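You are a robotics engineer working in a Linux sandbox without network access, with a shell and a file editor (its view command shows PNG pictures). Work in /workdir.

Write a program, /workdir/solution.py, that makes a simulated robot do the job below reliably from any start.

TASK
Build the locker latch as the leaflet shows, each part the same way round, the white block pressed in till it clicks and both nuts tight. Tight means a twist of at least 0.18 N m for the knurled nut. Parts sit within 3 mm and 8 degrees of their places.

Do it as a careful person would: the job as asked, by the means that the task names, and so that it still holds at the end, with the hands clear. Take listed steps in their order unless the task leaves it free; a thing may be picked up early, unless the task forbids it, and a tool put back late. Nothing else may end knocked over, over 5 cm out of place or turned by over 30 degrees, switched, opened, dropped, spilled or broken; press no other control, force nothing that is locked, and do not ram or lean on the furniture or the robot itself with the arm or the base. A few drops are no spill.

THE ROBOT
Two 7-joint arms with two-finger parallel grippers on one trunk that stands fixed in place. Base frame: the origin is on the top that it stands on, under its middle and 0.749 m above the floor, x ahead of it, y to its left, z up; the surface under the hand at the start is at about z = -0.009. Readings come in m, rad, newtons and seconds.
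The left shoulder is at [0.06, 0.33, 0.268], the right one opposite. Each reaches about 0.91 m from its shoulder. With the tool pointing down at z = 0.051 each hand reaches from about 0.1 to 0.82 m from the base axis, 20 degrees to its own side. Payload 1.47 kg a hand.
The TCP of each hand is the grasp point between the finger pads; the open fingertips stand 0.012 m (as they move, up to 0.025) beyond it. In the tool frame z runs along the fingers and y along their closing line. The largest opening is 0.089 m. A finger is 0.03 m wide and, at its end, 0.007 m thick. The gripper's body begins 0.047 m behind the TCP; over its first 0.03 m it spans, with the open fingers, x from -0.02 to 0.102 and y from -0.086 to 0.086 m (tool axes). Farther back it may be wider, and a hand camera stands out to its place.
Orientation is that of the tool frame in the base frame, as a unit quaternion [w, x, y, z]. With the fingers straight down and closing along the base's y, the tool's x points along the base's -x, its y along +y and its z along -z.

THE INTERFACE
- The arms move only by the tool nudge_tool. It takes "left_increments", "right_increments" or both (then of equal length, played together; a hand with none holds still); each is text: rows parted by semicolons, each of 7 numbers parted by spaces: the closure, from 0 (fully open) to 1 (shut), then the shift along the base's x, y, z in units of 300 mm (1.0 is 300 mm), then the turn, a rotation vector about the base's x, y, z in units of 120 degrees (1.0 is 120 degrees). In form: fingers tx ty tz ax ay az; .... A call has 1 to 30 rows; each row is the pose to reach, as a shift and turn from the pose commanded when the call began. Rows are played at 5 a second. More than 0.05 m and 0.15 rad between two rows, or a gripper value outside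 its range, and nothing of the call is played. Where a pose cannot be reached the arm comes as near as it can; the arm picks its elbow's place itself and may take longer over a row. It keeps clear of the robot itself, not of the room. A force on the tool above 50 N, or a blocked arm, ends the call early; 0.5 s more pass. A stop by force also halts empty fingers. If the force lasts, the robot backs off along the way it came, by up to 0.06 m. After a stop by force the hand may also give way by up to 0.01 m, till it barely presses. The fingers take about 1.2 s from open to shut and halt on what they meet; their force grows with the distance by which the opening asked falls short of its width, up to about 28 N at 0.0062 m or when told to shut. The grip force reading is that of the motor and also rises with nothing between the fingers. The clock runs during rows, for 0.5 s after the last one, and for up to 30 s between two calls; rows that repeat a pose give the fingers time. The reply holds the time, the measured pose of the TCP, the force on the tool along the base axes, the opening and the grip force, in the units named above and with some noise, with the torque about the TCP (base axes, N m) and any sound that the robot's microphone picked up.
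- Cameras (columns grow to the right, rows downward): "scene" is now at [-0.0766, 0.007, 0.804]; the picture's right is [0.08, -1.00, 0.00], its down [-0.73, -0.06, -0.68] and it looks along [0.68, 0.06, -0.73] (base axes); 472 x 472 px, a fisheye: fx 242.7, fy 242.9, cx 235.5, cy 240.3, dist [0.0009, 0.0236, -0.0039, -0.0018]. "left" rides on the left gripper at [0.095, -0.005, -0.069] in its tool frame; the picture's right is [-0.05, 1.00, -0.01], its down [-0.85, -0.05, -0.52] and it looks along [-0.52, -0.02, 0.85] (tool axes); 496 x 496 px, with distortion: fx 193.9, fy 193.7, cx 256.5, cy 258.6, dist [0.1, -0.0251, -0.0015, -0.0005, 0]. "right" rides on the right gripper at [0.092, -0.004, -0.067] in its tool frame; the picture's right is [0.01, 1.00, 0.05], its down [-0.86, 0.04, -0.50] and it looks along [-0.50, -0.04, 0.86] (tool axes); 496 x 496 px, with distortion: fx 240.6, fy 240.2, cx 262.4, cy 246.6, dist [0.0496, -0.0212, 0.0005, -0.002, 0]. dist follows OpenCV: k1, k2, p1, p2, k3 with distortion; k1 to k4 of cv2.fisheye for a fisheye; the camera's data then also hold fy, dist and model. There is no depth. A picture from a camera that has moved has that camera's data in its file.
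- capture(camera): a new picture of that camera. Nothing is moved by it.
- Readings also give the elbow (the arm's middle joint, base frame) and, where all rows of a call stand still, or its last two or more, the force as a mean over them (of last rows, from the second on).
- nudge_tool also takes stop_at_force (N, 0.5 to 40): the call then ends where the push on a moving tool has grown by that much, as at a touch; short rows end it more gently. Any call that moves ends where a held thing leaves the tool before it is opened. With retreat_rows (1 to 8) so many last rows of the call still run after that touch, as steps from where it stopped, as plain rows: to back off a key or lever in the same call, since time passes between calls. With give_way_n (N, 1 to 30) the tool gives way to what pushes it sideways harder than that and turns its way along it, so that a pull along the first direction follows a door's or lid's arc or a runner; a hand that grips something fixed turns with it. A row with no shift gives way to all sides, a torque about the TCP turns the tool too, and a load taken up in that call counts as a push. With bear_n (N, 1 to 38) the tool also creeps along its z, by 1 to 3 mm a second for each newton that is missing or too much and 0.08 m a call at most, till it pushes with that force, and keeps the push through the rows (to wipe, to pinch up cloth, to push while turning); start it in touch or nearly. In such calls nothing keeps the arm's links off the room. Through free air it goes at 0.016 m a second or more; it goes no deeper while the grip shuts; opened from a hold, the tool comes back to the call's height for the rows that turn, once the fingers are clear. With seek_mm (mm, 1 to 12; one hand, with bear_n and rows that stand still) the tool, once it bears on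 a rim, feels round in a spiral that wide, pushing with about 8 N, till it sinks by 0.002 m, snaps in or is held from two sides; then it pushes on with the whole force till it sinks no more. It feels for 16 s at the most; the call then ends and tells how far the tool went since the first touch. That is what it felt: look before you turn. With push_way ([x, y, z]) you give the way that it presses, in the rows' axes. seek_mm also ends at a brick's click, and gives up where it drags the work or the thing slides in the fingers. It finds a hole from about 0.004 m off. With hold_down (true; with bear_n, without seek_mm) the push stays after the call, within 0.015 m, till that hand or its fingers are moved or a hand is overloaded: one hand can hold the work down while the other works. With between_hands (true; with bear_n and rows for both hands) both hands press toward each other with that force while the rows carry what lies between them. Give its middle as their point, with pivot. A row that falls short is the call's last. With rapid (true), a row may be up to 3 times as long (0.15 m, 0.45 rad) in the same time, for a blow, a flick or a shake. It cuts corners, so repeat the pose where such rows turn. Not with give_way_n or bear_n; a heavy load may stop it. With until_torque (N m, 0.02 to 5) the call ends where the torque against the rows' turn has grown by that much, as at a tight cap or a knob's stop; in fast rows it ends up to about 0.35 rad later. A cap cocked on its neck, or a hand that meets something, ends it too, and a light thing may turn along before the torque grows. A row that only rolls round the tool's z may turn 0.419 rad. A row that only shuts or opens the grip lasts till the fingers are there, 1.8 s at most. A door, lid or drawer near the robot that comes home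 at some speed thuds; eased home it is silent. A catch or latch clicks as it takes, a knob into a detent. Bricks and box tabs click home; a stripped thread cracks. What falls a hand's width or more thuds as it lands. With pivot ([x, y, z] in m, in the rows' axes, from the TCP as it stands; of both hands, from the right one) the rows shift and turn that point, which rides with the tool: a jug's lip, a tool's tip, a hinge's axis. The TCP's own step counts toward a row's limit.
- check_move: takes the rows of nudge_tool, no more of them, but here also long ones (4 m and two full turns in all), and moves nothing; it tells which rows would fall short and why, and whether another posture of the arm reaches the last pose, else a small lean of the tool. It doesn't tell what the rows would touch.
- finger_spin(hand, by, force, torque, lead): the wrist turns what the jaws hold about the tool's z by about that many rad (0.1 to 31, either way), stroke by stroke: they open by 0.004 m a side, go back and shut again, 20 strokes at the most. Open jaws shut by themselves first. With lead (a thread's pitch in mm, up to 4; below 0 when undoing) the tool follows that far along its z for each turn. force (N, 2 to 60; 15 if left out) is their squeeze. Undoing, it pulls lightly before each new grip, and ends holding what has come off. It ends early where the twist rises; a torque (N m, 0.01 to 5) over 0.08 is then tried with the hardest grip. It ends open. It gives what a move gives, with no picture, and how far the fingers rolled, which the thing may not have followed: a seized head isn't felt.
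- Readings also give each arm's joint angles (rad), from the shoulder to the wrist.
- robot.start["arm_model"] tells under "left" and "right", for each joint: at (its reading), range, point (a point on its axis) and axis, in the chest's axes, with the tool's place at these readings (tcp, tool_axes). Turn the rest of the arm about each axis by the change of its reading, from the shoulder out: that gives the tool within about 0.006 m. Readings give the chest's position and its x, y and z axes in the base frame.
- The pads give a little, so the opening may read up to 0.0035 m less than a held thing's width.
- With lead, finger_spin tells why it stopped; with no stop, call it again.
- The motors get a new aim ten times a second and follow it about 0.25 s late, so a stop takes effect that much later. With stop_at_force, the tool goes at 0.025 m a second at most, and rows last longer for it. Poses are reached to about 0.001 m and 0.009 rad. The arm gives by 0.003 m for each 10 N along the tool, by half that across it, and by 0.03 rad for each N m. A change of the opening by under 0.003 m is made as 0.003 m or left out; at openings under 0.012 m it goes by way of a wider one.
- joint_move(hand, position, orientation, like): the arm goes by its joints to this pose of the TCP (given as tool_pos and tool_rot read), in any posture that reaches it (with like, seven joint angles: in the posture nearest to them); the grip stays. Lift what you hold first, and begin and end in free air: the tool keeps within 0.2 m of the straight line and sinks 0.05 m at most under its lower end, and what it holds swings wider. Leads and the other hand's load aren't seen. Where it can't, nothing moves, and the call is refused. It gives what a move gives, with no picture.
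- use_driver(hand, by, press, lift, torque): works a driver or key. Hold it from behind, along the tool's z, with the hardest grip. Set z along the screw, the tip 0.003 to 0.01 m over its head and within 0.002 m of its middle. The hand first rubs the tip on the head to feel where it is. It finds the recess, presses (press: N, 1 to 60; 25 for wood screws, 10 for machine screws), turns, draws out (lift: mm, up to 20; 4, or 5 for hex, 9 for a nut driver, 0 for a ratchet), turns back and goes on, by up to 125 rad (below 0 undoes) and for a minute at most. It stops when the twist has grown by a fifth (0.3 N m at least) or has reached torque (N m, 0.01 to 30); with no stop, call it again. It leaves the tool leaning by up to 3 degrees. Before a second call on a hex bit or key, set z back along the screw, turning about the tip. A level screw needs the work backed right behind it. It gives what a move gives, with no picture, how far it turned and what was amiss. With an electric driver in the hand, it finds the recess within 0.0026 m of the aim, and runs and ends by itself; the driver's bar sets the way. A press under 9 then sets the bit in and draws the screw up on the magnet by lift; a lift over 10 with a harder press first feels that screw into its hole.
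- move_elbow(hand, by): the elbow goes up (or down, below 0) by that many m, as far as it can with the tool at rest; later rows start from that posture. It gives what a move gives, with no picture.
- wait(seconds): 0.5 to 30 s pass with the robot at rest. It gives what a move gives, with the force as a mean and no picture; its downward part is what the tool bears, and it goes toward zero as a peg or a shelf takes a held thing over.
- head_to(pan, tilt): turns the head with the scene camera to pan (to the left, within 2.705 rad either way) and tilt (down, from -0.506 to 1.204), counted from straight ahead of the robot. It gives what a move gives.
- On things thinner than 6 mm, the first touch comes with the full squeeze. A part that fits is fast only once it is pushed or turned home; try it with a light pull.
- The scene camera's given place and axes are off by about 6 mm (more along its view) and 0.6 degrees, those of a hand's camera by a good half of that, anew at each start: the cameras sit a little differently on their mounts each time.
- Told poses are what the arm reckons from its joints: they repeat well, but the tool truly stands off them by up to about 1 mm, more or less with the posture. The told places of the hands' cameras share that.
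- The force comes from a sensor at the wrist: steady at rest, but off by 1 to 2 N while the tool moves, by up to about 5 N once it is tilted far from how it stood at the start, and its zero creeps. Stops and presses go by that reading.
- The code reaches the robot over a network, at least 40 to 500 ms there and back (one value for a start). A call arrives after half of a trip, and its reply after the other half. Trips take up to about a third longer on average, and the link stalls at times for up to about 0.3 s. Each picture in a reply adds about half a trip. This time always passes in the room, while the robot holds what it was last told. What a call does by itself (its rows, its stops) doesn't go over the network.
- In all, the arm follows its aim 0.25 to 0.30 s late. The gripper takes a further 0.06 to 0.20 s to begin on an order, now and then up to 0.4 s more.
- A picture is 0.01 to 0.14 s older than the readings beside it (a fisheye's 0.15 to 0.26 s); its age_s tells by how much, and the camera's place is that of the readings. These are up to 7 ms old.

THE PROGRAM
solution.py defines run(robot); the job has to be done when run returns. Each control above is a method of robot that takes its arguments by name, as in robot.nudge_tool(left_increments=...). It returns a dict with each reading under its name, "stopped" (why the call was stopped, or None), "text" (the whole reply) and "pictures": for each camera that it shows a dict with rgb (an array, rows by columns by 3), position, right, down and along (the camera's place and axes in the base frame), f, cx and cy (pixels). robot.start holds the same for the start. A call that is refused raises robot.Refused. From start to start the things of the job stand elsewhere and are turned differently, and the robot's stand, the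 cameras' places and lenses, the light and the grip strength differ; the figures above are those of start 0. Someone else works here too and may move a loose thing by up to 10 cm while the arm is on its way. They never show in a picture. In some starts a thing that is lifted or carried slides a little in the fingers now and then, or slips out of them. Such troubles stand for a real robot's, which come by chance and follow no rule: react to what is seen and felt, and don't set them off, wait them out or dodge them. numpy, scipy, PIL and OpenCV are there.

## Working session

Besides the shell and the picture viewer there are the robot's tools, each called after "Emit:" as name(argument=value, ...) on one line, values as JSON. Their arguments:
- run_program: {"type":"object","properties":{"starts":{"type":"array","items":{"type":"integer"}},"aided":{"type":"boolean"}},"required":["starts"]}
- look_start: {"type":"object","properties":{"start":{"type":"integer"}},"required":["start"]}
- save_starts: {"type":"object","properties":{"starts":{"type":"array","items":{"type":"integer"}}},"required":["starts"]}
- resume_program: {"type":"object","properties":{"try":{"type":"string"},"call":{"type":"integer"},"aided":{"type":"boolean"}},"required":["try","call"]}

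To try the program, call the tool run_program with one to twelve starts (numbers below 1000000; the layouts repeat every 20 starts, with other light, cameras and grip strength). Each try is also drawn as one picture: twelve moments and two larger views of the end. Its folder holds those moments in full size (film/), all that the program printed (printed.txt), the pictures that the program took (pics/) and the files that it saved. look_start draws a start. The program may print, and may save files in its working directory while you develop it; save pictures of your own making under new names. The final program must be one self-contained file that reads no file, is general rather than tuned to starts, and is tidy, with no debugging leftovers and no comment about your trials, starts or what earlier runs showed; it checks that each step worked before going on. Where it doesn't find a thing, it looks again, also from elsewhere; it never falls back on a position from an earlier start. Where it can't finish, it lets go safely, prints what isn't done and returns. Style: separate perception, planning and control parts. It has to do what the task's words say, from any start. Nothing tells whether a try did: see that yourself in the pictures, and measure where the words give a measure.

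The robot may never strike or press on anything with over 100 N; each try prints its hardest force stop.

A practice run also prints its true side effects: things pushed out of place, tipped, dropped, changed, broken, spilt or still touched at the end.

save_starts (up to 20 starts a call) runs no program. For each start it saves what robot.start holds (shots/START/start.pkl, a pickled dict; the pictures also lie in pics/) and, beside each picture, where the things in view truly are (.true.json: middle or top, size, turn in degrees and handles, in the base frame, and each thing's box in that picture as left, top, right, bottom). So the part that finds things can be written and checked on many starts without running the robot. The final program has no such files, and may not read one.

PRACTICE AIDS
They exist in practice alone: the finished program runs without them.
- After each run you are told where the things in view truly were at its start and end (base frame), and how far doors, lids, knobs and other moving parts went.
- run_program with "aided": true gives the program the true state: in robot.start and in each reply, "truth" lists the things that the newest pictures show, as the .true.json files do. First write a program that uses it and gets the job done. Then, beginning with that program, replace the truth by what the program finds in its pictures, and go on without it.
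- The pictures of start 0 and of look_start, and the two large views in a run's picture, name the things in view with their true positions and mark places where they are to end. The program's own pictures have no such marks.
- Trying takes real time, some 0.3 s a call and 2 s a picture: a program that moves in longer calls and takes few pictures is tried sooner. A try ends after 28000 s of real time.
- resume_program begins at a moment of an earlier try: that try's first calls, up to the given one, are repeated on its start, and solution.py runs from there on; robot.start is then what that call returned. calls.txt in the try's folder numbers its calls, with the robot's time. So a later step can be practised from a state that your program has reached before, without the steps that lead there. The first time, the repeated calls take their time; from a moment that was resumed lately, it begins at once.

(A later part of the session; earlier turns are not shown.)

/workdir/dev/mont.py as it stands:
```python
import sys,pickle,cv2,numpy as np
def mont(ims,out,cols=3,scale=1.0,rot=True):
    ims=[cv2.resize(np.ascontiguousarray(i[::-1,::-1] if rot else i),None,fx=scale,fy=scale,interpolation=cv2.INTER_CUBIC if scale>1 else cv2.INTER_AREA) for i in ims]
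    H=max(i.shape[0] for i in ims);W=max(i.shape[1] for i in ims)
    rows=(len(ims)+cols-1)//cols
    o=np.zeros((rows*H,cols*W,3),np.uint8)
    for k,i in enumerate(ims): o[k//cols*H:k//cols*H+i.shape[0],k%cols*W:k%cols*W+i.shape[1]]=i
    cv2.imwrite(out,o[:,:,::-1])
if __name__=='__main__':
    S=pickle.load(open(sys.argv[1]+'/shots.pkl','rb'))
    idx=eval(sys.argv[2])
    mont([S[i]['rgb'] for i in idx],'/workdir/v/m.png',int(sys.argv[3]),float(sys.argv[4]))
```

```bash
cd /workdir && cat src/f_scene.py src/g_arm.py
```

```text
# =============================================================================
# Perception: what is known of the bench
# =============================================================================

SURE = 0.85
LIKELY = 0.5


def under(body, points, margin):
    """Which points lie within a body's outline as seen from above."""
    sides = ConvexHull(body.corners[:, :2]).equations
    return (points[..., :2] @ sides[:, :2].T + sides[:, 2]).max(axis=-1) < margin


def tops(bodies, points):
    """The height of the highest of these bodies at each point."""
    above = points * [1, 1, 0] + UP
    return 1 - np.min([body.shape.cast(body.pose.local(above), -body.pose.rot[2:])[0] for body in bodies], axis=0)


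def plainness(kind):
    """Sorts the parts that are easiest to tell first: the cover, then those with strong colours."""
    main = kind.shape.materials[0]
    return main != "glass", main == "steel", -MATERIALS[main][1][0], len(kind.shape.materials)


def likely_places(kind, cells, layers):
    """The places of a plan that have the most of a part's materials."""
    width = kind.shape.radius / (3 * MM) / 3
    heat = sum(np.sqrt(np.maximum(blurred(layer, width) - 1.2 * blurred(layer, 3 * width), 0) + 0.003)
               * {"steel": 0.3, "chrome": 0, "slot": 0, "hole": 2}.get(name, 1)
               for name, layer in zip(MATERIALS, layers) if name in kind.shape.materials)
    peaks = (heat == ndimage.maximum_filter(heat, int(6 * width))) & (heat > np.median(heat) + 0.06)
    return cells[peaks][np.argsort(-heat[peaks])][:5 if kind.turns < ROUND else 16]


@dataclass(eq=False)
class Part:
    """One part of the kit. Its pose is None while it is held or lost; its seat, while it is loose."""
    kind: Kind
    pose: Pose = None
    seat: int = None
    fastened: bool = False

    @property
    def body(self):
        return Body(self.kind.shape, self.pose)


class Scene:
    """The board with the case, the things round it and the parts."""

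    def __init__(self):
        self.kinds, self.parts, self.colours, self.refuted = [], [], {}, []
        self.table = self.board = self.fittings = self.case = self.leaflet = self.basket = None

    def locate(self, case_pose):
        """Lays the bench out round a rough pose of the case."""
        self.set_board(USUAL_SCALE, case_pose)
        self.case = Body(USUAL_CASE, case_pose, 0.01)
        self.leaflet = Body(EASEL, self.table.pose @ Pose(pos=(0, 0.2, 0)), 0.03)

    def set_board(self, scale, pose):
        self.board, self.fittings = (Body(shape.scaled(scale), pose) for shape in (BOARD, FITTINGS))
        self.table = Body(TABLE, pose.raised(-self.board.shape.size[2]))

    def furniture(self):
        """The tall things that stand about."""
        wall = self.leaflet and Body(WALL, self.leaflet.pose, 0.02)
        return [body for body in (self.leaflet, wall, self.basket, *ROBOT_STAND) if body]

    def low_things(self):
        fixed = [self.table, self.board, self.fittings, self.case] if self.board else []
        return fixed + [part.body for part in self.parts if part.pose]

    def obstacles(self):
        return self.low_things() + self.furniture()

    @property
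    def free_height(self):
        """Above this height there is nothing but furniture."""
        return self.board.pose.pos[2] + 0.06 if self.board else 0.29

    def near(self, place, reach):
        return [body for body in self.low_things()
                if body is self.table or body.distances(place[None], 2 * reach)[0] < reach]

    def loose(self, kind=None):
        return [part for part in self.parts if part.seat is None and kind in (None, part.kind)]

    def lost(self, kind=None):
        return [part for part in self.loose(kind) if not part.pose]

    def seat_pose(self, kind, seat):
        return self.case.pose @ Pose(pos=kind.seats[seat])

    def measure(self, views, scale, case_pose):
        """Takes over the calibration, and finds the board and the colours of the bench."""
        self.case = Body(CASE.scaled(scale), case_pose)
        self.set_board(scale, fit_pose(views, BOARD.scaled(scale), case_pose, [2 * MM, 2 * MM, 0, 0, 0, 0.01]))
        self.kinds = [kind.scaled(scale) for kind in KIT]
        self.parts = [Part(kind) for kind in self.kinds for _ in kind.seats]
        patches = (self.board.pose(grid(0.35, 0.13, 5 * MM) + [0, 0.033, 0]),
                   self.table.pose(grid(0.2, 0.04, 5 * MM) - [0, 0.16, 0]))
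        for camera in {view.camera for view in views}:
            own = [view for view in views if view.camera == camera]
            self.colours[camera] = [np.median(np.vstack([view.colours_at(patch) for view in own]), axis=0)
                                    for patch in patches]

    def read(self, view):
        """Adds to a view what its colours tell, once those of the bench are known."""
        if view.camera in self.colours:
            view.materials = weigh_materials(view, *self.colours[view.camera], self.board)
        return view

    def find_leaflet(self, views, half, step, margin):
        """Searches near where the leaflet should be; tells whether it is there."""
        pose = search_edges(views, SHEET, self.leaflet.pose, half, np.linspace(-2.4, 2.4, 9) * half[1], step)
        self.leaflet = Body(EASEL, fit_pose(views, SHEET, pose, [step, step, 0, 0, 0, 0.02]), margin)
        note("leaflet", self.leaflet.pose.pos * 1000, pose.yaw / DEG, edge_support(views, SHEET, self.leaflet.pose)[0])  # DEV
        return edge_support(views, SHEET, self.leaflet.pose)[0] > 0.5

    def find_basket(self, views):
        """Looks for a basket beyond either end of the board."""
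        trials = []
        for end, scale in itertools.product((-1, 1), (0.93, 0.98, 1.03, 1.08)):
            shape, pose = BASKET.scaled(scale), self.table.pose @ Pose(pos=(end * 0.51, 0.05, 0))
            facing = [view for view in views if view.sees(view.project(pose(shape.points))).mean() > 0.25]
            if facing:
                pose = likeness(facing, shape, pose, grid(0.05, 0.12, 6 * MM).reshape(-1, 3) @ pose.rot.T)[1]
                pose = search_edges(facing, shape, pose, (0.03, 0.02), np.arange(-6, 7, 2) * DEG, 3 * MM)
                trials.append((*settle(facing, shape, pose, [3 * MM, 3 * MM, 2 * MM, 0, 0, 0.02]), scale))
        for score, pose, scale in best_of(trials):
            note("basket", pose.pos * 1000, pose.yaw / DEG, scale, score)  # DEV
            self.basket = Body(FULL_BASKET.scaled(scale), pose, 4 * MM) if score > 0.3 else None

    def open_views(self, views, place, radius, count):
        """The views that show a place best, from different sides."""
        points = place + radius * BALL * [1, 1, 0.3]
        worth = {}
        for view in views:
            shown = view.sees(view.project(points))
            for body in self.furniture() if shown.mean() > 0.6 else ():
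                shown &= ~body.hides(view.pose.pos, points)
            if shown.mean() > 0.6:
                worth[view] = shown.mean() ** 2 * unit(view.pose.pos - place)[2] ** 0.5 / view.pixel_size(place)
        chosen = []
        while worth and len(chosen) < count:
            chosen.append(max(worth, key=worth.get))
            del worth[chosen[-1]]
            for view in worth:
                worth[view] *= min(0.6 + angle_between(view.pose.pos - place, chosen[-1].pose.pos - place), 1)
        return chosen

    def material_map(self, views):
        """A plan of the bench: its cells, and for each layer how much of it they show."""
        cells = self.board.pose(grid(0.54, 0.3, 3 * MM) - [0, 0.04, 0])
        points = cells.reshape(-1, 3)
        points[:, 2] = tops([self.table, self.board], points) + 13 * MM
        total, count = np.zeros((len(LAYERS), len(points)), np.float32), np.zeros(len(points), np.float32)
        for view in views:
            pixels = view.project(points)
            column, row = np.clip(pixels + 0.5, 0, min(view.clear.shape) - 1).astype(int).T
            shown = view.sees(pixels)
            for body in self.furniture():
                shown[shown] = ~body.hides(view.pose.pos, points[shown])
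            weight = shown * (0.3 / np.linalg.norm(points - view.pose.pos, axis=1)) ** 3
            total += np.maximum(view.materials[:, row, column], 0) * np.float32(weight / 100)
            count += weight
        return cells, (total / (count + 0.05)).reshape(-1, *cells.shape[:2])

    def find_parts(self, views):
        """Looks in these views for all parts whose place isn't known."""
        cells, layers = self.material_map(views)
        finds = []
        for kind in sorted(filter(self.lost, self.kinds), key=plainness):
            taken = [self.case, *(part.body for part in self.parts if part.pose)]
            vacant = np.all([~under(body, cells, 6 * MM) for body in taken], axis=0)
            for place in likely_places(kind, cells, layers * np.where(vacant, 1, 0.1)):
                if any(other is kind and norm((place - spot)[:2]) < 8 * MM for other, spot in self.refuted):
                    continue
                score, pose, _ = self.recognise_at(views, kind, place)
                note("   ", kind.name, place * 1000, score, _) if score > 0.45 else None  # DEV
                finds.append((score, kind, pose))
                self.adopt(finds[-1:], SURE)
                if not self.lost(kind):
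                    break
        self.adopt(finds, LIKELY)

    def adopt(self, finds, least):
        """Gives lost parts the best of these finds, where no other part lies."""
        for score, kind, pose in best_of(finds, len(finds)):
            if score > least and self.lost(kind):
                if all(Body(kind.shape, pose).gap(part.body, MM) > -2 * MM for part in self.parts if part.pose):
                    self.lost(kind)[0].pose = pose

    def recognise_at(self, views, kind, place, count=4):
        """The score, the pose and the lead over other poses of a part of this kind near a place."""
        radius = kind.shape.radius
        neighbours = self.near(np.r_[place[:2], self.board.pose.pos[2] + 0.01], radius + 0.03)
        heights = tops(neighbours, place + grid(0.8 * radius, 0.8 * radius, 3 * MM).reshape(-1, 3))
        levels = np.unique(np.quantile(heights, [0.02, 0.3, 0.6, 0.85, 0.97], method="nearest").round(4))
        place = np.r_[place[:2], np.median(heights) + 8 * MM]
        views = self.open_views(views, place, radius, count)
        return recognise(views, kind, place, levels, neighbours) if views else (0, None, 0)

    def refit(self, views, kind, pose, spread, reach=0.0):
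        """The score and pose of a part that should be within a level reach of this pose."""
        if reach:
            pose = likeness(views, kind.shape, pose, grid(reach, reach, MM).reshape(-1, 3))[1]
        screens = [body for body in self.near(pose.pos, 0.06) if body is not self.table]
        return settle(views, kind.shape, pose, spread, screens)

    def seated_pose(self, views, kind, seat):
        """The pose of a part that these views show in or just over its seat, the right way round; or None."""
        place = self.seat_pose(kind, seat)
        [(score, pose)] = best_of(self.refit(views, kind, place.raised(height), TIPPED)
                                  for height in np.arange(0, kind.proud + MM, 3 * MM))
        rivals = [self.refit(views, kind, other, LEVEL)[0] for other in look_alikes(kind.shape, pose)
                  if kind.turn_between(pose, other) > 1]
        shift, spin = np.split(place.step_to(pose), 2)
        shift[2] -= np.clip(shift[2], 0, kind.proud)
        note("check", kind.name, score, max(rivals + [0]), place.step_to(pose) * 1000); mark(self, "check", kind, pose, len(views), score)  # DEV
        true = norm(shift) < 2 * MM and norm(spin[:2] if kind.turns == ROUND else spin) < 5.5 * DEG
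        return pose if true and score > max([LIKELY, *rivals]) - 0.05 else None

    def sight_case(self, view, held):
        """The case's pose as this view tells it, or None if it isn't where it was."""
        screens = [body for body in (*(part.body for part in self.parts if part.pose), held)
                   if "glass" not in body.shape.materials]
        pose = fit_pose([view], self.case.shape, self.case.pose, [MM, MM, 0.5 * MM, 0.003, 0.003, 0.01],
                        (5, 3, 2, 1.5), screens)
        share, length = edge_support([view], self.case.shape, pose, screens)
        note("   case", self.case.pose.step_to(pose) * 1000, share, length)  # DEV
        return pose if share > 0.25 else None


# =============================================================================
# Planning: arm kinematics and routes
# =============================================================================

ROW_SHIFT = 0.045
ROW_TURN = 0.132
MOST_ROWS = 30
CLEARANCE = 0.011


class Linkage:
    """The kinematics of one arm."""

    def __init__(self, model, chest):
        self.at, self.limits = np.array(model["at"]), np.array(model["range"])
        self.points, self.axes = chest(model["point"]), unit(model["axis"]) @ chest.rot.T
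        u, _, vt = np.linalg.svd(np.array(model["tool_axes"]).T)
        self.tool = chest @ Pose(u @ vt, model["tcp"])
        self.shoulder, self.sense = self.points[0], np.sign(self.axes[0][2])

    def place(self, joints):
        """The tool's pose, and a point and the axis of each joint."""
        rot, pos = np.eye(3), np.zeros(3)
        points, axes = np.empty((7, 3)), np.empty((7, 3))
        for i in range(7):
            points[i], axes[i] = rot @ self.points[i] + pos, rot @ self.axes[i]
            rot = rot @ turn(self.axes[i] * (joints[i] - self.at[i]))
            pos = points[i] - rot @ self.points[i]
        return Pose(rot, pos) @ self.tool, points, axes

    def limbs(self, joints):
        """Points along the arm from the shoulder to the flange."""
        _, points, axes = self.place(joints)
        bend = points[4] + axes[4] * (axes[4] @ (points[3] - points[4]))
        line = [points[0], points[3], bend, points[4], points[6]]
        return np.vstack([np.linspace(a, b, int(norm(b - a) / 0.05) + 2)
                          for a, b in zip(line, line[1:])])

    def solve(self, joints, goal, freedom=np.ones(7), steps=40):
        """The joints that reach a pose with the least change, or None."""
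        joints = np.array(joints, float)
        for _ in range(steps):
            tool, points, axes = self.place(joints)
            error = tool.step_to(goal)
            if norm(error) < 5e-4:
                return joints
            slopes = np.vstack([np.cross(axes, tool.pos - points).T, axes.T]) * freedom
            change = slopes.T @ np.linalg.solve(slopes @ slopes.T + 1e-4 * np.eye(6), error)
            joints += change * min(1, 0.35 / max(np.abs(change).max(), 1e-9))
        return None

    def slack(self, joints):
        """How far the nearest joint is from its end."""
        return float(np.minimum(joints - self.limits[:, 0], self.limits[:, 1] - joints).min())

    def strain(self, joints):
        """A cost for postures near a joint's end or with the wrist or the elbow straight."""
        return (4 * max(0.4 - self.slack(joints), 0) + 4 * max(0.35 - abs(joints[5]), 0)
                + 2 * max(0.9 - joints[3], 0) + 0.5 * abs(joints[2]) + (joints[5] < 0))

    def postures(self, goal):
        """Yields postures that reach a pose: the plain one, then with the elbow or wrist turned."""
        side = bearing(goal([0, 0, -0.25]) - self.shoulder)
        roll = self.sense * wrap(side - heading_of(goal))
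        for swing, flip in ((0, 0), (0.7, 0), (-0.7, 0), (0, 1), (0.5, 1), (-0.5, 1)):
            seed = [self.sense * side - swing, 0, swing, 2.2, flip * np.pi,
                    0.94 - 1.88 * flip, roll + flip * np.pi]
            joints = self.solve(seed, goal, np.array([1, 1, 0, 1, 1, 1, 1]))
            if joints is not None:
                joints[::2] = wrap(joints[::2])
                if self.slack(joints) > 0.08:
                    yield joints

    def follow(self, joints, poses):
        """The postures in which the arm would pass these poses, or None if it can't."""
        passed = []
        for pose in poses:
            reached = self.solve(joints, pose, steps=8)
            if (reached is None or np.abs(reached - joints).max() > 0.7
                    or self.slack(reached) < min(0.04, self.slack(joints))):
                return None
            joints = reached
            passed.append(joints)
        return passed

    def effort(self, joints, poses):
        """The worst strain on the way along these poses; infinite if it can't be gone."""
        passed = self.follow(joints, poses)
        return np.inf if passed is None else max(map(self.strain, [joints, *passed]))

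    def best_posture(self, goal, then=()):
        """The least effort for reaching a pose and going on from it, and the posture for that."""
        best = np.inf, None
        for joints in self.postures(goal):
            best = cheapest([best, (self.effort(joints, then), joints)])[0]
            if best[0] < 0.4:
                break
        return best


def track(start, goal, laps=0, round_about=None, step=ROW_SHIFT):
    """Row poses from one tool pose to another, straight or in an arc round a point."""
    swing = wrap(heading_of(goal) - heading_of(start)) + 2 * np.pi * laps
    lean = turn_vector(start.rot.T @ turn_z(-swing) @ goal.rot)
    centre, arc = np.zeros(3), 0.0
    if round_about is not None:
        centre = round_about
        arc = wrap(bearing(goal.pos - centre) - bearing(start.pos - centre))
    first, last = start.pos - centre, turn_z(-arc) @ (goal.pos - centre)
    length = norm(last - first) + abs(arc) * max(norm(first[:2]), norm(last[:2]))
    count = int(max(length / step, (abs(swing) + norm(lean)) / ROW_TURN)) + 1
    return [Pose(turn_z(swing * f) @ start.rot @ turn(lean * f),
                 centre + turn_z(arc * f) @ (first + (last - first) * f))
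            for f in np.arange(1, count + 1) / count]


def at_least(pose, height):
    return pose.raised(max(height - pose.pos[2], 0))


@dataclass
class Space:
    """The room in which one arm moves, with its fingers so far open and perhaps a load.

    On longer ways the hand and its load stay above the floor.
    """
    linkage: Linkage
    obstacles: list
    opening: float
    load: Body = None
    floor: float = 0.0

    def bodies(self, tool):
        carried = [Body(self.load.shape, tool @ self.load.pose)] if self.load else []
        return [gripper(tool, self.opening), *carried]

    def room(self, tool, limit=0.015):
        """The least gap between the hand with its load and anything else."""
        return min(body.gap(other, limit) for body in self.bodies(tool) for other in self.obstacles)

    def dip(self, tool):
        """How far the hand or its load reaches under the floor."""
        return self.floor - min(body.corners[:, 2].min() for body in self.bodies(tool))

    def limbs_clear(self, joints):
        points = self.linkage.limbs(joints)
        points = points[np.linalg.norm(points - self.linkage.shoulder, axis=1) > 0.2]
        return all(body.distances(points, 0.06).min() > 0.05 for body in self.obstacles)

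    def approach(self, tool, then=()):
        """The effort and the posture for reaching a pose and going on from it, if the arm has room."""
        effort, posture = self.linkage.best_posture(tool, then)
        return (effort, posture) if posture is not None and self.limbs_clear(posture) else (np.inf, None)

    def carry(self, start, joints, goal):
        """The effort and a rough way from one low pose to another. A change of posture costs much."""
        effort = self.approach(goal.raised(0.04), [goal])[0]
        if effort < np.inf:
            for laps, about in self.manners(start, goal):
                way = [start, *track(start.raised(0.06), goal.raised(0.06), laps, about)[1::2], goal.raised(0.06), goal]
                passed = self.linkage.follow(joints, way)
                if passed and self.limbs_clear(passed[-1]):
                    return max(map(self.linkage.strain, passed[len(passed) // 3:])), way
        return effort + 4, [start]

    def manners(self, start, goal):
        """Turning the short or the long way, going straight or round the shoulder."""
        swing = wrap(heading_of(goal) - heading_of(start))
        return itertools.product((0, -np.sign(swing)), (None, self.linkage.shoulder))

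    def lifted_clear(self, tool):
        """The pose raised till it has room, or None."""
        for rise in max(self.dip(tool) - 0.02, 0) + np.array([0, 0.01, 0.025, 0.05, 0.1]):
            if self.room(tool.raised(rise)) > CLEARANCE + 2 * MM:
                return tool.raised(rise)
        return None

    def passable(self, poses):
        """Whether a way has the usual clearance; near an end that has less, less will do."""
        ends = [(end.pos, self.room(end)) for end in (poses[0], poses[-1])]
        halves = [a.stepped(a.step_to(b) / 2) for a, b in zip(poses, poses[1:])]
        return all(self.room(pose) > min(CLEARANCE, *(room - 2 * MM + 0.1 * norm(pose.pos - end) for end, room in ends))
                   for pose in poses[1:-1] + halves)

    def routes(self, start, joints, goal):
        """Yields clear ways to a pose, low ones first, each with the posture at its end."""
        ends = start, goal
        room = min(map(self.room, ends))
        low = max(end.pos[2] + self.dip(end) for end in ends)
        heights = [low, *(max(low, start.pos[2], goal.pos[2]) + np.array([0, 0.02, 0.05, 0.1, 0.16, 0.24]))]
        if max(map(self.dip, ends)) < 0.025 and room > CLEARANCE:
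            heights.insert(0, -np.inf)
        for laps, about in self.manners(start, goal):
            for height in heights:
                first, last = (at_least(end, height) for end in ends)
                rise = track(start, first) + [first] if height > start.pos[2] else []
                fall = [last] + track(last, goal, step=0.02) if height > goal.pos[2] else []
                level = track(first, last, laps, about)
                if self.passable([first] + level) and all(self.room(p) > min(room, 0) - MM for p in rise + fall):
                    passed = self.linkage.follow(joints, rise + level + fall)
                    if passed and all(self.limbs_clear(posture) for posture in passed[::-3]):
                        yield rise + level + fall, passed[-1]
                    break

    def swing_clear(self, joints, posture):
        """Whether the arm can go straight by its joints from one posture to another."""
        return all(self.room(self.linkage.place(between)[0], 0.04) > 0.03 and self.limbs_clear(between)
                   for between in np.linspace(joints, posture, 25))

    def way_to(self, hub, tool, joints):
        """A route from a pose to a point that hardly turns the wrist, or None."""
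        shoulder = self.linkage.shoulder
        swings = wrap(bearing(hub - shoulder) - bearing(tool.pos - shoulder)), 0.0
        return next((route for swing in swings
                     for route in self.routes(tool, joints, Pose(turn_z(swing) @ tool.rot, hub))), None)

    def detour(self, start, joints, goal, posture, height):
        """A way to a roomy spot, the posture to change to there, and the way on to the goal; or None."""
        hubs = [self.linkage.shoulder * [1, 1, 0] + reach * flat(side * DEG) + UP * height
                for reach in (0.33, 0.43) for side in range(-60, 61, 20)]
        for hub in sorted(hubs, key=lambda hub: norm(hub - start.pos) + norm(hub - goal.pos)):
            if all(self.room(Pose(tool_axes(k * np.pi / 3), hub), 0.05) > 0.04 for k in range(6)):
                there, back = self.way_to(hub, start, joints), self.way_to(hub, goal, posture)
                if there and back and self.swing_clear(there[1], back[1]):
                    return there[0], back[1], back[0][::-1] + [goal]
        return None
```

```bash
cd /workdir && cat src/h_grips.py src/j_look.py; cat dev/lg.sh dev/show.py
```

```text
# =============================================================================
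# Planning: where to look from
# =============================================================================

EYE = np.array([0.093, 0.0, -0.068])


def eye_pose(place, distance, heading, tilt, lean, aside=0.0):
    """The tool pose whose camera sees a place from this far off, leaning toward its heading."""
    rot = tool_axes(heading, tilt)
    way = unit(UP + flat(heading) * np.tan(lean) + rot[:, 1] * np.tan(aside))
    return Pose(rot, place + way * distance - rot @ EYE)


def viewpoint(space, furniture, place, distance, angles, seen, wish, insistence, tilts):
    """The cost and the tool pose of the easiest clear view of a place that is unlike those seen.

    It has one of the angles and tilts, and a heading near to the wish.
    """
    options = []
    for swing, (rank, tilt), angle in itertools.product(np.arange(-180, 180, 20) * DEG, enumerate(tilts), angles):
        tool = eye_pose(place, distance, wish + swing, tilt * DEG, *np.multiply(angle, DEG))
        sameness = sum(max(0.55 - angle_between(tool(EYE) - place, view.pose.pos - place), 0) for view in seen)
        options.append((insistence * abs(swing) + 0.25 * rank + 5 * sameness, tool))
    best, points = (np.inf, None), place + 0.02 * BALL * [1, 1, 0]
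    for cost, wanted in cheapest(options):
        tool = space.lifted_clear(wanted) if cost < best[0] else None
        if tool:
            cost += 15 * (tool.pos[2] - wanted.pos[2])
            cost += 4 * np.any([body.hides(tool(EYE), points) for body in furniture], axis=0).mean()
            if cost < best[0]:
                best = cheapest([best, (cost + space.approach(tool)[0], tool)])[0]
    return best


# =============================================================================
# Planning: grips
# =============================================================================

HOVER = 0.03
PICK_PLAY = 0.011
RELEASE_PLAY = 0.005
FINGER_ROOM = 1.3 * MM


@dataclass(eq=False)
class Transfer:
    """Taking a part at one pose and putting it at another.

    `hold` is the tool in the part's frame, `way` roughly the tool's poses between the two.
    """
    cost: float
    hand: str = None
    width: float = None
    hold: Pose = None
    pick: Pose = None
    place: Pose = None
    way: list = None


def way_out(tool):
    """The direction in which open fingers leave a part: between upward and back along them."""
    across = tool.rot[:, 1]
    return unit(unit(UP - across * across[2]) - tool.rot[:, 2])


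def backed_off(tool, by=HOVER):
    return tool.shifted(way_out(tool) * by)


def holds_along(kind, pinch, rot, ups):
    """The holds on a pinch with these tool axes, firmest first, each with its cost.

    With each of the `ups` pointing up, the hand stays above the part's foot.
    """
    spots = grid(1, 1, 0.125).reshape(-1, 3)[:, [0, 2, 1]] * [pinch.half[0], 0, pinch.half[1]]
    spots = spots @ pinch.frame.rot.T @ rot
    first, last = spots[:, 2].min(), spots[:, 2].max()
    depths = np.arange(min(last + MM, first + 0.026), first + min(last - first, 4 * MM) / 1.5, -1.2 * MM)
    aside, depth = (values.reshape(-1, 1) for values in np.meshgrid(np.arange(-9, 10) * 1.5 * MM, depths))
    share = ((np.abs(spots[:, 0] - aside) < 13 * MM) & (spots[:, 2] < depth - 0.5 * MM)).mean(axis=1)
    tools = pinch.frame.pos + np.c_[aside, 0 * aside, depth - finger_reach(pinch.width)] @ rot.T
    usable = share > pinch.least
    hand = gripper(Pose(rot), pinch.width + PICK_PLAY).corners
    for up in ups:
        usable &= tools @ up + (hand @ up).min() > (kind.shape.corners @ up).min() + FINGER_ROOM
    costs = 2.5 * (1 - np.sqrt(share)) + 20 * np.abs(aside[:, 0])
    order = [i for i in np.argsort(costs) if usable[i]]
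    if kind.turns == ROUND:  # turning the hand makes room as well as shifting it would
        order = [i for k, i in enumerate(order) if depth[i] not in depth[order[:k]]]
    return [(costs[i], Pose(rot, tools[i])) for i in order]


def hold_families(kind, pose, up, slant):
    """Yields the ways to set the fingers on a part so that it can be put down with `up` upward.

    Each is a least cost, the pinch's width, its holds, and the twins of the pose that it is for.
    As the part is put down, the hand is tilted by no more than the slant.
    """
    alike = {}
    for twin in kind.twins(pose):
        alike.setdefault(tuple(np.rint(twin.rot[2] * 8)), []).append(twin)
    for twins, pinch, sign, angle in itertools.product(alike.values(), kind.pinches, (1, -1), range(0, 360, 5)):
        rot = pinch.frame.rot @ turn([0, angle * DEG, 0]) @ np.diag([sign, sign, 1])
        ups = np.array([twins[0].rot[2], up])
        tilts, rolls = np.arccos(np.clip(-ups @ rot[:, 2], -1, 1)), np.abs(ups @ rot[:, 1])
        if tilts.max() < 68 * DEG and rolls.max() < 0.75 and tilts[1] < slant:
            holds = holds_along(kind, pinch, rot, ups)
            base = pinch.cost + 0.5 * tilts @ tilts + 2 * rolls.sum() + (2 if slant < 1 and tilts[1] > DEG else 0)
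            if holds:
                yield base + holds[0][0], pinch.width, [(base + cost, hold) for cost, hold in holds], twins


class Planner:
    """Chooses the hand, the grip and the place for moving a part; unlike the failed ones if it can."""

    def __init__(self, scene, part, spaces, tools, busy, failed=()):
        self.scene, self.kind, self.pose = scene, part.kind, part.pose
        self.spaces, self.tools, self.busy, self.failed = spaces, tools, busy, failed
        self.obstacles = [body for body in scene.obstacles() if body.pose is not part.pose]

    def to_seat(self, seat):
        slant = DEG if self.kind.fastening == "thread" else 16 * DEG
        return self.transfer(UP, slant, lambda hold: self.kind.twins(self.scene.seat_pose(self.kind, seat)))

    def to_free_spot(self):
        """A transfer to open ground that leaves the part upright, or as near to it as can be."""
        now, spots = self.pose.rot[2], self.free_spots()
        for up in sorted(self.kind.rests, key=lambda rest: -rest[2]):
            for spot, short in itertools.product(spots, (0, 0.15, 0.35)):
                nearly = unit(up + short * now)
                transfer = self.transfer(nearly, np.pi, lambda hold: [
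                    self.kind.resting(nearly, yaw, spot) for yaw in np.arange(0, 360, 30) * DEG])
                if transfer:
                    return transfer
        return None

    def free_spots(self, count=3):
        """Places on the board with the most room round them, best where both hands reach."""
        board = self.scene.board
        spots = board.pose(grid(*board.shape.size[:2] / 2 - 0.035, 0.01).reshape(-1, 3)
                           + board.shape.middle * [1, 1, 0])
        things = [body for body in self.obstacles if body not in (board, self.scene.table)]
        room = np.min([body.distances(spots + UP * height, 0.075) for body in things
                       for height in (5 * MM, 10 * MM)], axis=0)
        worth = np.where(under(self.scene.case, spots, 0) | (room < self.kind.shape.radius + 0.01), -1, room)
        for space in self.spaces.values():
            reach = np.linalg.norm((spots - space.linkage.shoulder)[:, :2], axis=1)
            worth -= 0.25 * np.maximum(np.abs(reach - 0.45) - 0.13, 0)
        chosen = []
        while len(chosen) < count and worth.max() > -0.5:
            chosen.append(spots[worth.argmax()])
            worth[np.linalg.norm(spots - chosen[-1], axis=1) < 0.1] = -1
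        return chosen

    def has_room(self, tool, opening):
        """Whether the hand has room at a pose and on its way out of it."""
        space, hover = Space(None, self.obstacles, opening), backed_off(tool)
        poses = tool, hover, backed_off(tool, HOVER / 2), hover.raised(HOVER), hover.raised(2 * HOVER)
        return tool.rot[2, 2] < -0.3 and all(space.room(pose, 0.005) > FINGER_ROOM for pose in poses)

    def fits(self, hold, width):
        """Whether the fingers miss the rest of the part, even if they are set a little off."""
        body = Body(self.kind.shape, Pose())
        return all(gripper(hold @ Pose(pos=(off, 0, MM)), width + 0.3 * MM).gap(body, MM) > 0 for off in (-MM, MM))

    @staticmethod
    def easiest(hold, poses, heading, judge):
        """The least effort for holding the part at one of these poses, that pose and its way."""
        best = np.inf, None, None
        for cost, pose in cheapest((0.1 * abs(wrap(heading_of(pose @ hold) - heading)), pose) for pose in poses):
            if cost + 0.25 < best[0]:
                effort, way = judge(pose @ hold)
                best = cheapest([best, (cost + effort, pose, way)])[0]
        return best

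    def transfer(self, up, slant, places_for):
        """The best transfer that ends with the part's direction `up` upward, or None."""
        best = Transfer(14)
        for least, width, holds, twins in cheapest(hold_families(self.kind, self.pose, up, slant))[:80]:
            if least + 0.3 > best.cost:
                break
            for cost, hold, picks, places in self.clear_hold(width, holds, twins, places_for):
                for hand, space in self.spaces.items():
                    first, pick, posture = self.easiest(hold, picks, heading_of(self.tools[hand]),
                                                        lambda tool: space.approach(backed_off(tool), [tool]))
                    first += cost + 0.4 * (hand != self.busy)
                    first += sum(0.4 + 0.4 * (hand == old.hand) for old in self.failed if np.allclose(old.hold.rot, hold.rot))
                    if first < best.cost:
                        second, place, way = self.easiest(hold, places, heading_of(pick @ hold),
                                                          lambda tool: space.carry(pick @ hold, posture, tool))
                        if first + second < best.cost:
                            best = Transfer(first + second, hand, width, hold, pick, place, way)
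        return best if best.hand else None

    def clear_hold(self, width, holds, twins, places_for):
        """Yields the firmest of the holds that has room at both ends, with the poses where it has."""
        roomy = Space(None, self.obstacles, width)
        twins = [twin for twin in twins if roomy.room(backed_off(twin @ holds[0][1]), MM) > -0.008]
        for cost, hold in holds if twins else ():
            if self.fits(hold, width):
                picks = [twin for twin in twins if self.has_room(twin @ hold, width + PICK_PLAY)]
                places = picks and [place for place in places_for(hold)
                                    if self.has_room(place @ hold, width + RELEASE_PLAY)]
                if places:
                    yield cost, hold, picks, places
                    return


# =============================================================================
# Control: looking about
# =============================================================================

# Headings against the arm's own direction, distances, and tilts in the order of preference.
CALIBRATION_VIEWS = ((-140, 0.19, (8, 0, -10)), (-85, 0.17, (30, 15, 0)), (-30, 0.22, (-15, 0, 15)),
                     (25, 0.16, (15, 0)), (85, 0.19, (30, 15, 0)), (140, 0.24, (0, 10, -10)))
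CLOSE_VIEWS = ((32, 22), (32, -22), (3, 0))
FAR = 0.27
NEAR = 0.15


class Lookout:
    """Carries the cameras about to keep the scene up to date."""

    def __init__(self, rig):
        self.rig, self.scene = rig, rig.scene

    def view_of(self, place, distance, angles, arms, seen=(), wish=None, tilts=(8, 25, -10, 42)):
        """A list with one view of a place, by the arm that has it easiest; empty if that fails."""
        options = []
        for arm in arms:
            near = (heading_of(arm.tool), 0.15) if wish is None else (wish, 1.5)
            cost, tool = viewpoint(arm.space, self.scene.furniture(), place, distance, angles, seen, *near, tilts)
            options.append((cost + 0.7 * (arm is not self.rig.arm), arm, tool))
        _, arm, tool = cheapest(options)[0]
        if tool is None:
            return []
        try:
            self.rig.use(arm.hand).travel(tool)
        except Setback as setback:
            note("no view", setback)  # DEV
            return []
        return [arm.look()]

    def nearest_arm(self, place):
        return min(self.rig.arms, key=lambda arm: norm(place - arm.linkage.shoulder))

    def arms_for(self, place):
        within = [arm for arm in self.rig.arms if norm((place - arm.linkage.shoulder)[:2]) < 0.72]
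        return within or [self.nearest_arm(place)]

    def far_views(self, arm, places):
        """Views from high up of those of the places that are nearest to this arm."""
        views, places = [], [place for place in places if self.nearest_arm(place) is arm]
        tag("survey")  # DEV
        while places:
            place = places.pop(int(np.argmin([norm(place - arm.tool.pos) for place in places])))
            views += self.view_of(place, FAR, [(8, 0)], [arm])
        return views

    def close_views(self, place, distance, count=3, seen=()):
        """The views seen so far with so many more, all from different sides."""
        views = list(seen)
        tag("close")  # DEV
        for _ in range(count):
            views += self.view_of(place, distance, CLOSE_VIEWS, self.arms_for(place), views)
        return views

    def stations(self, offset=(0, 0, 0)):
        """Places all over the board and the table in front of it."""
        return self.scene.board.pose(grid(0.36, 0.15, 0.17).reshape(-1, 3) * [1, 0.85, 1] + [0, -0.03, 0] + offset)

    def find_bench(self):
        """Finds the case, and the leaflet behind it, with the head's camera."""
        for arm in sorted(self.rig.arms, key=lambda arm: norm(arm.tool.pos - arm.rest.pos)):
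            arm.park()
        for pan, tilt in ((0.0, 1.1), (0.3, 0.9), (-0.3, 0.9), (0.0, 0.8)):
            self.rig.call("head_to", pan=pan, tilt=tilt)
            self.rig.call("wait", seconds=0.5)
            tag("head")  # DEV
            overview = self.rig.look("scene")
            self.scene.locate(spot_case(overview))
            if self.scene.find_leaflet([overview], (0.2, 0.06), 6 * MM, 0.03):
                return
        raise Setback("the latch's case isn't to be seen")

    def calibration_views(self, arm):
        middle, views = self.scene.case.pose.pos, []
        for swing, distance, tilts in CALIBRATION_VIEWS:
            wish = bearing(middle - arm.linkage.shoulder) + arm.side * swing * DEG
            tag("calib")  # DEV
            views += self.view_of(middle, distance, [(28 - tilts[0], 0)], [arm], wish=wish, tilts=tilts)
        return views

    def survey(self):
        """Calibrates the cameras on the case, and finds all that is on the bench."""
        self.find_bench()
        for arm in self.rig.in_turn():
            arm.choose_rest()
            arm.park()
        tag("head")  # DEV
        scene, overview, views = self.scene, self.rig.look("scene"), []
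        for arm in self.rig.in_turn():
            views += self.calibration_views(arm) + self.far_views(arm, self.stations())
        facing = [view for view in views if norm(view.pose.pos - scene.case.pose.pos) < 0.34
                  and view.sees(view.project(scene.case.corners)).mean() > 0.5]
        sightings = [(view, pose) for view in facing if (pose := case_in_view(view, scene.case.pose))]
        if any(sum(view.camera == hand for view, _ in sightings) < 3 for hand in HANDS):
            raise Setback("the cameras can't be calibrated")
        scale, case_pose = calibrate(sightings)
        for view in views:
            view.recalibrated()
        scene.measure([overview] + views, scale, case_pose)
        scene.find_leaflet(views, (0.02, 0.02), 4 * MM, 6 * MM)
        scene.find_basket([scene.read(view) for view in [overview] + views])
        scene.find_parts(views)

    def search(self, place, misses):
        """Looks for lost parts: first round a place, and after a miss all over the bench."""
        if misses == 0 and place is not None:
            views = self.close_views(place, 0.24)
        else:
            stations = self.stations(0.05 * flat(2.4 * misses))
            views = [view for arm in self.rig.in_turn() for view in self.far_views(arm, stations)]
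        self.scene.find_parts(views)

    def inspect(self, part):
        """Measures from close by how a part lies. If it isn't there any more, its pose becomes None."""
        kind, place, part.pose = part.kind, part.body.middle, None
        views = []
        for _ in range(2):
            views = self.close_views(place, NEAR + 0.5 * kind.shape.radius, 3, views)
            score, pose, lead = self.scene.recognise_at(views, kind, place, len(views))
            note("inspect", kind.name, place * 1000, score, lead); mark(self.scene, "inspect", kind, pose, len(views), score, lead)  # DEV
            if score < LIKELY - 0.1 or (score > SURE and lead > 0.08):
                break
        if score > LIKELY + 0.1:
            part.pose = pose
        else:
            self.scene.refuted.append((kind, place))

    def finds_seated(self, part, seat):
        """Looks whether a part sits right in this seat."""
        kind, believed, part.pose = part.kind, part.pose, None
        middle = self.scene.seat_pose(kind, seat)(kind.shape.middle)
        views, pose = [], None
        for count in (2, 3):
            if not pose:
                views = self.close_views(middle, NEAR + 0.5 * kind.shape.radius, count, views)
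                pose = views and self.scene.seated_pose(views, kind, seat)
        part.pose = pose or believed
        return bool(pose)
# lg.sh run start from-call to-call [exclude regex]
awk -v a=$3 -v b=$4 '{ if ($2 ~ /^c[0-9]+$/) c=substr($2,2)+0; if (c>=a && c<=b) print }' /workdir/runs/$(printf %03d $1)_start$2/log.txt | grep -v -E "case in view|'stop_at_force'.*: force\"|${5:-zzzz}" | sed -E 's/^\[[0-9]+ (c[0-9]+ s[0-9]+) r[0-9]+\]/\1/; s/ +/ /g; s/\[ /[/g' | cut -c1-${W:-170}
"""show.py run:start@call[,call..][:f] ...  draws marks (f: full pictures; sN: shot N)"""
exec(open('/workdir/dev/env.py').read())
ims=[]; N=int(os.environ.get('N',220))
for a in sys.argv[1:]:
    d,cs=a.split('@'); r=Run(d)
    for c in cs.split(','):
        if c[0]=='s':
            i=int(c[1:]); r.scene(r.at(r.S[i]['call'])); v=r.views([i])[0]; ims.append(label(draw(v,[],N,1.4,(248,248,248)),f'{d} s{i}')); continue
        full=c.endswith('f'); m=r.at(int(c.rstrip('f'))); sc,k,p=r.scene(m)
        for v in r.views(m['shots'][:int(os.environ.get('K',3))]):
            b=[Body(k.shape,p)] if p else []
            ims.append(label(draw(v,b,N,1.4,(248,248,248)) if full or not p else around(v,b[0],N,1.5,pad=float(os.environ.get('PAD',2.0))),f"{d} c{m['call']} {m['what']} "+' '.join('%.2f'%x for x in m['values'])))
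mont(ims,'/workdir/v/a.png',min(len(ims),max(1,1330//N)),1,False)
```

```bash
cd /workdir && W=200 bash dev/lg.sh 16 2 478 515 check_move; python3 dev/show.py 16:2@490f,497f,504f,507f; cat dev/env.py
```

```text
c482 s108 load [-0.08 0.02 -0.65 -0.21 0.53 -0.04] 0.8999 173.5 17.2
c482 s108 case [-0.26 -0.5 0. -0.57 3.71 0.31] 0.6166 1607
c483 s108 lower 17.34 [-0.54 -0.03 18.17 0.51 4.48 2.42] [-0.7 -0.6 0.3] False
c484 s108 lower 12.34 [0.35 0.05 14.97 0.18 -1.18 -3.22] [-1. -0.6 1.7] True
c485 s108 bear [336.4 -13.5 52.3] [-1.3 -0.4 3.6]
c486 s108 bear [336.5 -13.5 52.2] [-2.1 0.3 5.9]
c487 s108 bear [336.6 -13.6 52.2] [-2.8 1.2 8.3]
c488 s108 bear [336.5 -13.6 52.1] [-1.3 1. 7.8]
c489 s108 bear [336.5 -13.7 52.1] [-1.8 1.8 9.8]
c495 s110 load [-0.03 -0.05 0.55 -0.05 1.99 -0.32] 0.9405 175.3 17.2
c495 s110 case [-0.03 0.69 -0.09 1.71 1.88 -0.23] 0.7492 1456
c496 s110 lower 17.34 [-0.46 -0.47 16.61 -3.58 9.39 6.12] [-0.9 -0.1 0. ] False
c497 s110 lower 12.34 [-0.17 -0.64 14.15 -2.73 -0.57 6.11] [-1.1 0.2 1.7] True
c498 s110 bear [336.1 -13. 51.9] [-1.6 0.4 3.8]
c499 s110 bear [336.2 -13.2 51.9] [-2.2 1. 6. ]
c500 s110 bear [336.2 -13.3 51.8] [-1.5 1.5 7.7]
c501 s110 bear [336.2 -13.4 51.8] [-1.4 1.5 7.6]
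c502 s110 bear [336.2 -13.4 51.8] [-1.8 0.7 9.2]
c507 s111 SETBACK latch pawl it doesn't go in
c510 s111 set down [0.59 0.06 16.46 6.24 -1.83 -0.71] [-0.2 0.1 0. ]
import sys,pickle,glob,time,os,json
sys.path.insert(0,'/workdir/dev')
from mont import mont
def note(*a): print(*a)
def keep(*a,**k): pass
def mark(*a,**k): pass
_ST={}
for _f in sorted(glob.glob('/workdir/src/*.py')): exec(compile(open(_f).read(),_f,'exec'))
np.set_printoptions(precision=2,suppress=True,linewidth=190)
def qpose(st,h):
    q=st[h+'_tool_rot']; return Pose(Rotation.from_quat(list(q[1:])+[q[0]]).as_matrix(),st[h+'_tool_pos'])
def draw(v,bodies,k=2,gain=1.4,box=None):
    """picture with model edges; box=(cx,cy,half) crop"""
    if box is None: n=int(v.rgb.shape[0]*k); A=np.array([[k,0,(k-1)/2],[0,k,(k-1)/2]],float)
    else: n=k; k=n/(2*box[2]); A=np.array([[k,0,n/2-k*box[0]],[0,k,n/2-k*box[1]]])
    im=np.clip(cv2.warpAffine(np.float32(v.rgb),A,(n,n),flags=cv2.INTER_CUBIC)*gain,0,255).astype(np.uint8)
    for b in bodies:
        i,_=b.shape.visible_edges(b.pose.local(v.pose.pos)); w=b.pose(b.shape.points[i]); w=w[v.pose.local(w)[:,2]>0.005]
        for p in (v.project(w)*k+A[:,2]).clip(-100,5000): cv2.circle(im,(int(p[0]*16),int(p[1]*16)),10,(255,0,255),-1,cv2.LINE_AA,4)
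    return im
def around(v,b,n=240,gain=1.4,more=(),pad=1.2):
    al=v.project(b.corners).clip(0,496); lo,hi=al.min(0),al.max(0); c=(lo+hi)/2
    return draw(v,[b,*more],n,gain,(c[0],c[1],(hi-lo).max()/2*pad+4))
def label(im,t,y=12):
    cv2.putText(im,t,(2,y),cv2.FONT_HERSHEY_SIMPLEX,0.42,(255,255,0),1,cv2.LINE_AA); return im
def load(run):
    d=glob.glob(f'/workdir/runs/{run}_*' if isinstance(run,str) else f'/workdir/runs/{run:03d}_*')[0]; f=open(d+'/shots.pkl','rb'); out=[]
    while True:
        try: out.append(pickle.load(f))
        except Exception: return out
def trace(*a): pass
def tag(t): pass
class FakeRobot:
    """kinematic stand-in for dry runs"""
    class Refused(Exception): pass
    def __init__(s,n):
        s.start=pickle.load(open(f'/workdir/shots/{n}/start.pkl','rb')); s.start['truth']=[]
        for c in ('scene','left','right'):
            for t in json.load(open(f'/workdir/shots/{n}/pics/000_{c}.true.json'))['things']:
                if not any(u['name']==t['name'] and u['centre']==t['centre'] for u in s.start['truth']): s.start['truth'].append(t)
        s.st=dict(s.start); s.st['stopped']=None; s.st['text']=''; s.L={h:Linkage(s.start['arm_model'][h],Pose(pos=s.start['chest position'])) for h in HANDS}; s.jm=0
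    def put(s,h,q):
        t=s.L[h].place(q)[0]; x,y,z,w=Rotation.from_matrix(t.rot).as_quat(); s.st.update({h+'_joint angles':list(q),h+'_tool_pos':list(t.pos),h+'_tool_rot':[w,x,y,z]})
    def nudge_tool(s,**k):
        h='left' if 'left_increments' in k else 'right'; R=np.array([r.split() for r in k[h+'_increments'].split(';')],float); t=qpose(s.st,h); assert len(R)<=30
        P=[t.stepped(r[1:]*np.repeat([.3,120*DEG],3)) for r in R]; q=np.array(s.st[h+'_joint angles'])
        for a,b in zip([t]+P,P):
            d=a.step_to(b); assert norm(d[:3])<=.05 and norm(d[3:])<=.15,d; q2=s.L[h].solve(q,b); q=q2 if q2 is not None else (print('IKFAIL',q,b.pos),q)[1]
        s.put(h,q); s.st[h+'_opening']=(1-R[-1,0])*.089; s.st['t']+=len(R)*.2+.8; return s.st
    def joint_move(s,hand,position,orientation,like): s.put(hand,np.array(like)); s.st['t']+=5; s.jm+=1; return s.st
    def check_move(s,**k): return s.st
    capture=head_to=wait=check_move
def shots(d):
    f=open(d+'/shots.pkl','rb'); out=[]
    while True:
        try: out.append(pickle.load(f))
        except Exception: return out
DATA={int(d.split('start')[1]):d for d in ['/workdir/runs/011_start0','/workdir/runs/011_start1']+glob.glob('/workdir/runs/012_*')}
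def truths(S):
    T=[]
    for p in S:
        for t in p['st'].get('truth') or []:
            if not any(u['name']==t['name'] and norm(np.subtract(u['centre'],t['centre']))<0.005 for u in T): T.append(t)
    return T
class Replay:
    class Refused(Exception): pass
    def __init__(s,S): s.S=S; s.start=dict(S[0]['st']); s.rig=Rig(s,Scene())
    def capture(s,camera): return dict(s.p['st'],pictures={camera:s.p})
    def view(s,i):
        s.p=s.S[i]; v=s.rig.look(s.p['cam']); v.tag=s.p['tag']; v.cam=s.p['cam']; v.i=i; return v
def calibrated(n):
    S=shots(DATA[n]); R=Replay(S); k,rot,pos,M=pickle.load(open('/workdir/dev/cal.pkl','rb'))[n]
    for c in M: R.rig.mounts[c][:]=M[c]
    return [R.view(i) for i in range(len(S)) if S[i]['tag']!='leaflet'],k,Pose(rot,pos),truths(S)
def true_parts(n,k):
    br,bp,res=pickle.load(open('/workdir/dev/true.pkl','rb'))[n]; kit={q.name:q.scaled(k) for q in KIT}
    return Pose(br,bp),[(kit[a],Pose(r,p),t) for a,r,p,t in res]
def stream(f):
    f=open(f,'rb'); out=[]
    while True:
        try: out.append(pickle.load(f))
        except Exception: return out
class Run:
    """a finished try: views and the scene as they were at each mark"""
    def __init__(s,d):
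        s.d=d if '/' in d else glob.glob('/workdir/runs/%03d_start%s'%(int(d.split(':')[0]),d.split(':')[1]))[0]; s.S=shots(s.d); s.M=stream(s.d+'/marks.pkl'); s.R=Replay(s.S); s.kinds=None
    def at(s,call): return min(s.M,key=lambda m:abs(m['call']-call))
    def scene(s,m):
        z=m['scene']; sc=Scene(); k=z['scale']; P=lambda p:p and Pose(*p)
        sc.set_board(k,P(z['board'])); sc.case=Body(CASE.scaled(k),P(z['case'])); sc.leaflet=Body(EASEL,P(z['leaflet']),.006); sc.colours=z['colours']
        if z['basket']: sc.basket=Body(FULL_BASKET.scaled(z['basket'][1]),P(z['basket'][0]),.004)
        s.kinds=sc.kinds=s.kinds or [q.scaled(k) for q in KIT]; sc.parts=[Part(q) for q in sc.kinds for _ in q.seats]
        for p,(a,b) in zip(sc.parts,z['parts']): p.pose,p.seat=P(a),b
        for c in z['mounts']: s.R.rig.mounts[c][:]=z['mounts'][c]
        s.R.rig.scene=sc; return sc,[q for q in sc.kinds if q.name==m['name']][0],P(m['pose'])
    def views(s,ii): return [s.R.view(i) for i in ii]
```

```bash
cd /workdir && N=440 python3 dev/show.py 16:2@s107,s108,s109,s110,s111,s112; W=200 bash dev/lg.sh 16 2 440 482 check_move | grep -E "check|lower|transfer|closed"
```

```text
c443 s100 check brass bush 1.401 0.5472 [0.64 0.27 0.73 17.16 6.68 0.71]
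c455 s103 transfer latch pawl seat left 1.137 17.06 [22.6 0. 28.5] [0. -0. -1.] [0. 0. -1.]
c463 s104 closed 17.2 17.06 [0.3 0. -0.2]
c469 s106 lower 17.34 [0.17 0.71 17.61 3.28 -3.33 2.27] [0.6 0. 0. ] False
c470 s106 lower 12.34 [0.27 0.21 14.71 3.28 -3.33 2.27] [0.2 0.2 0.5] True
```

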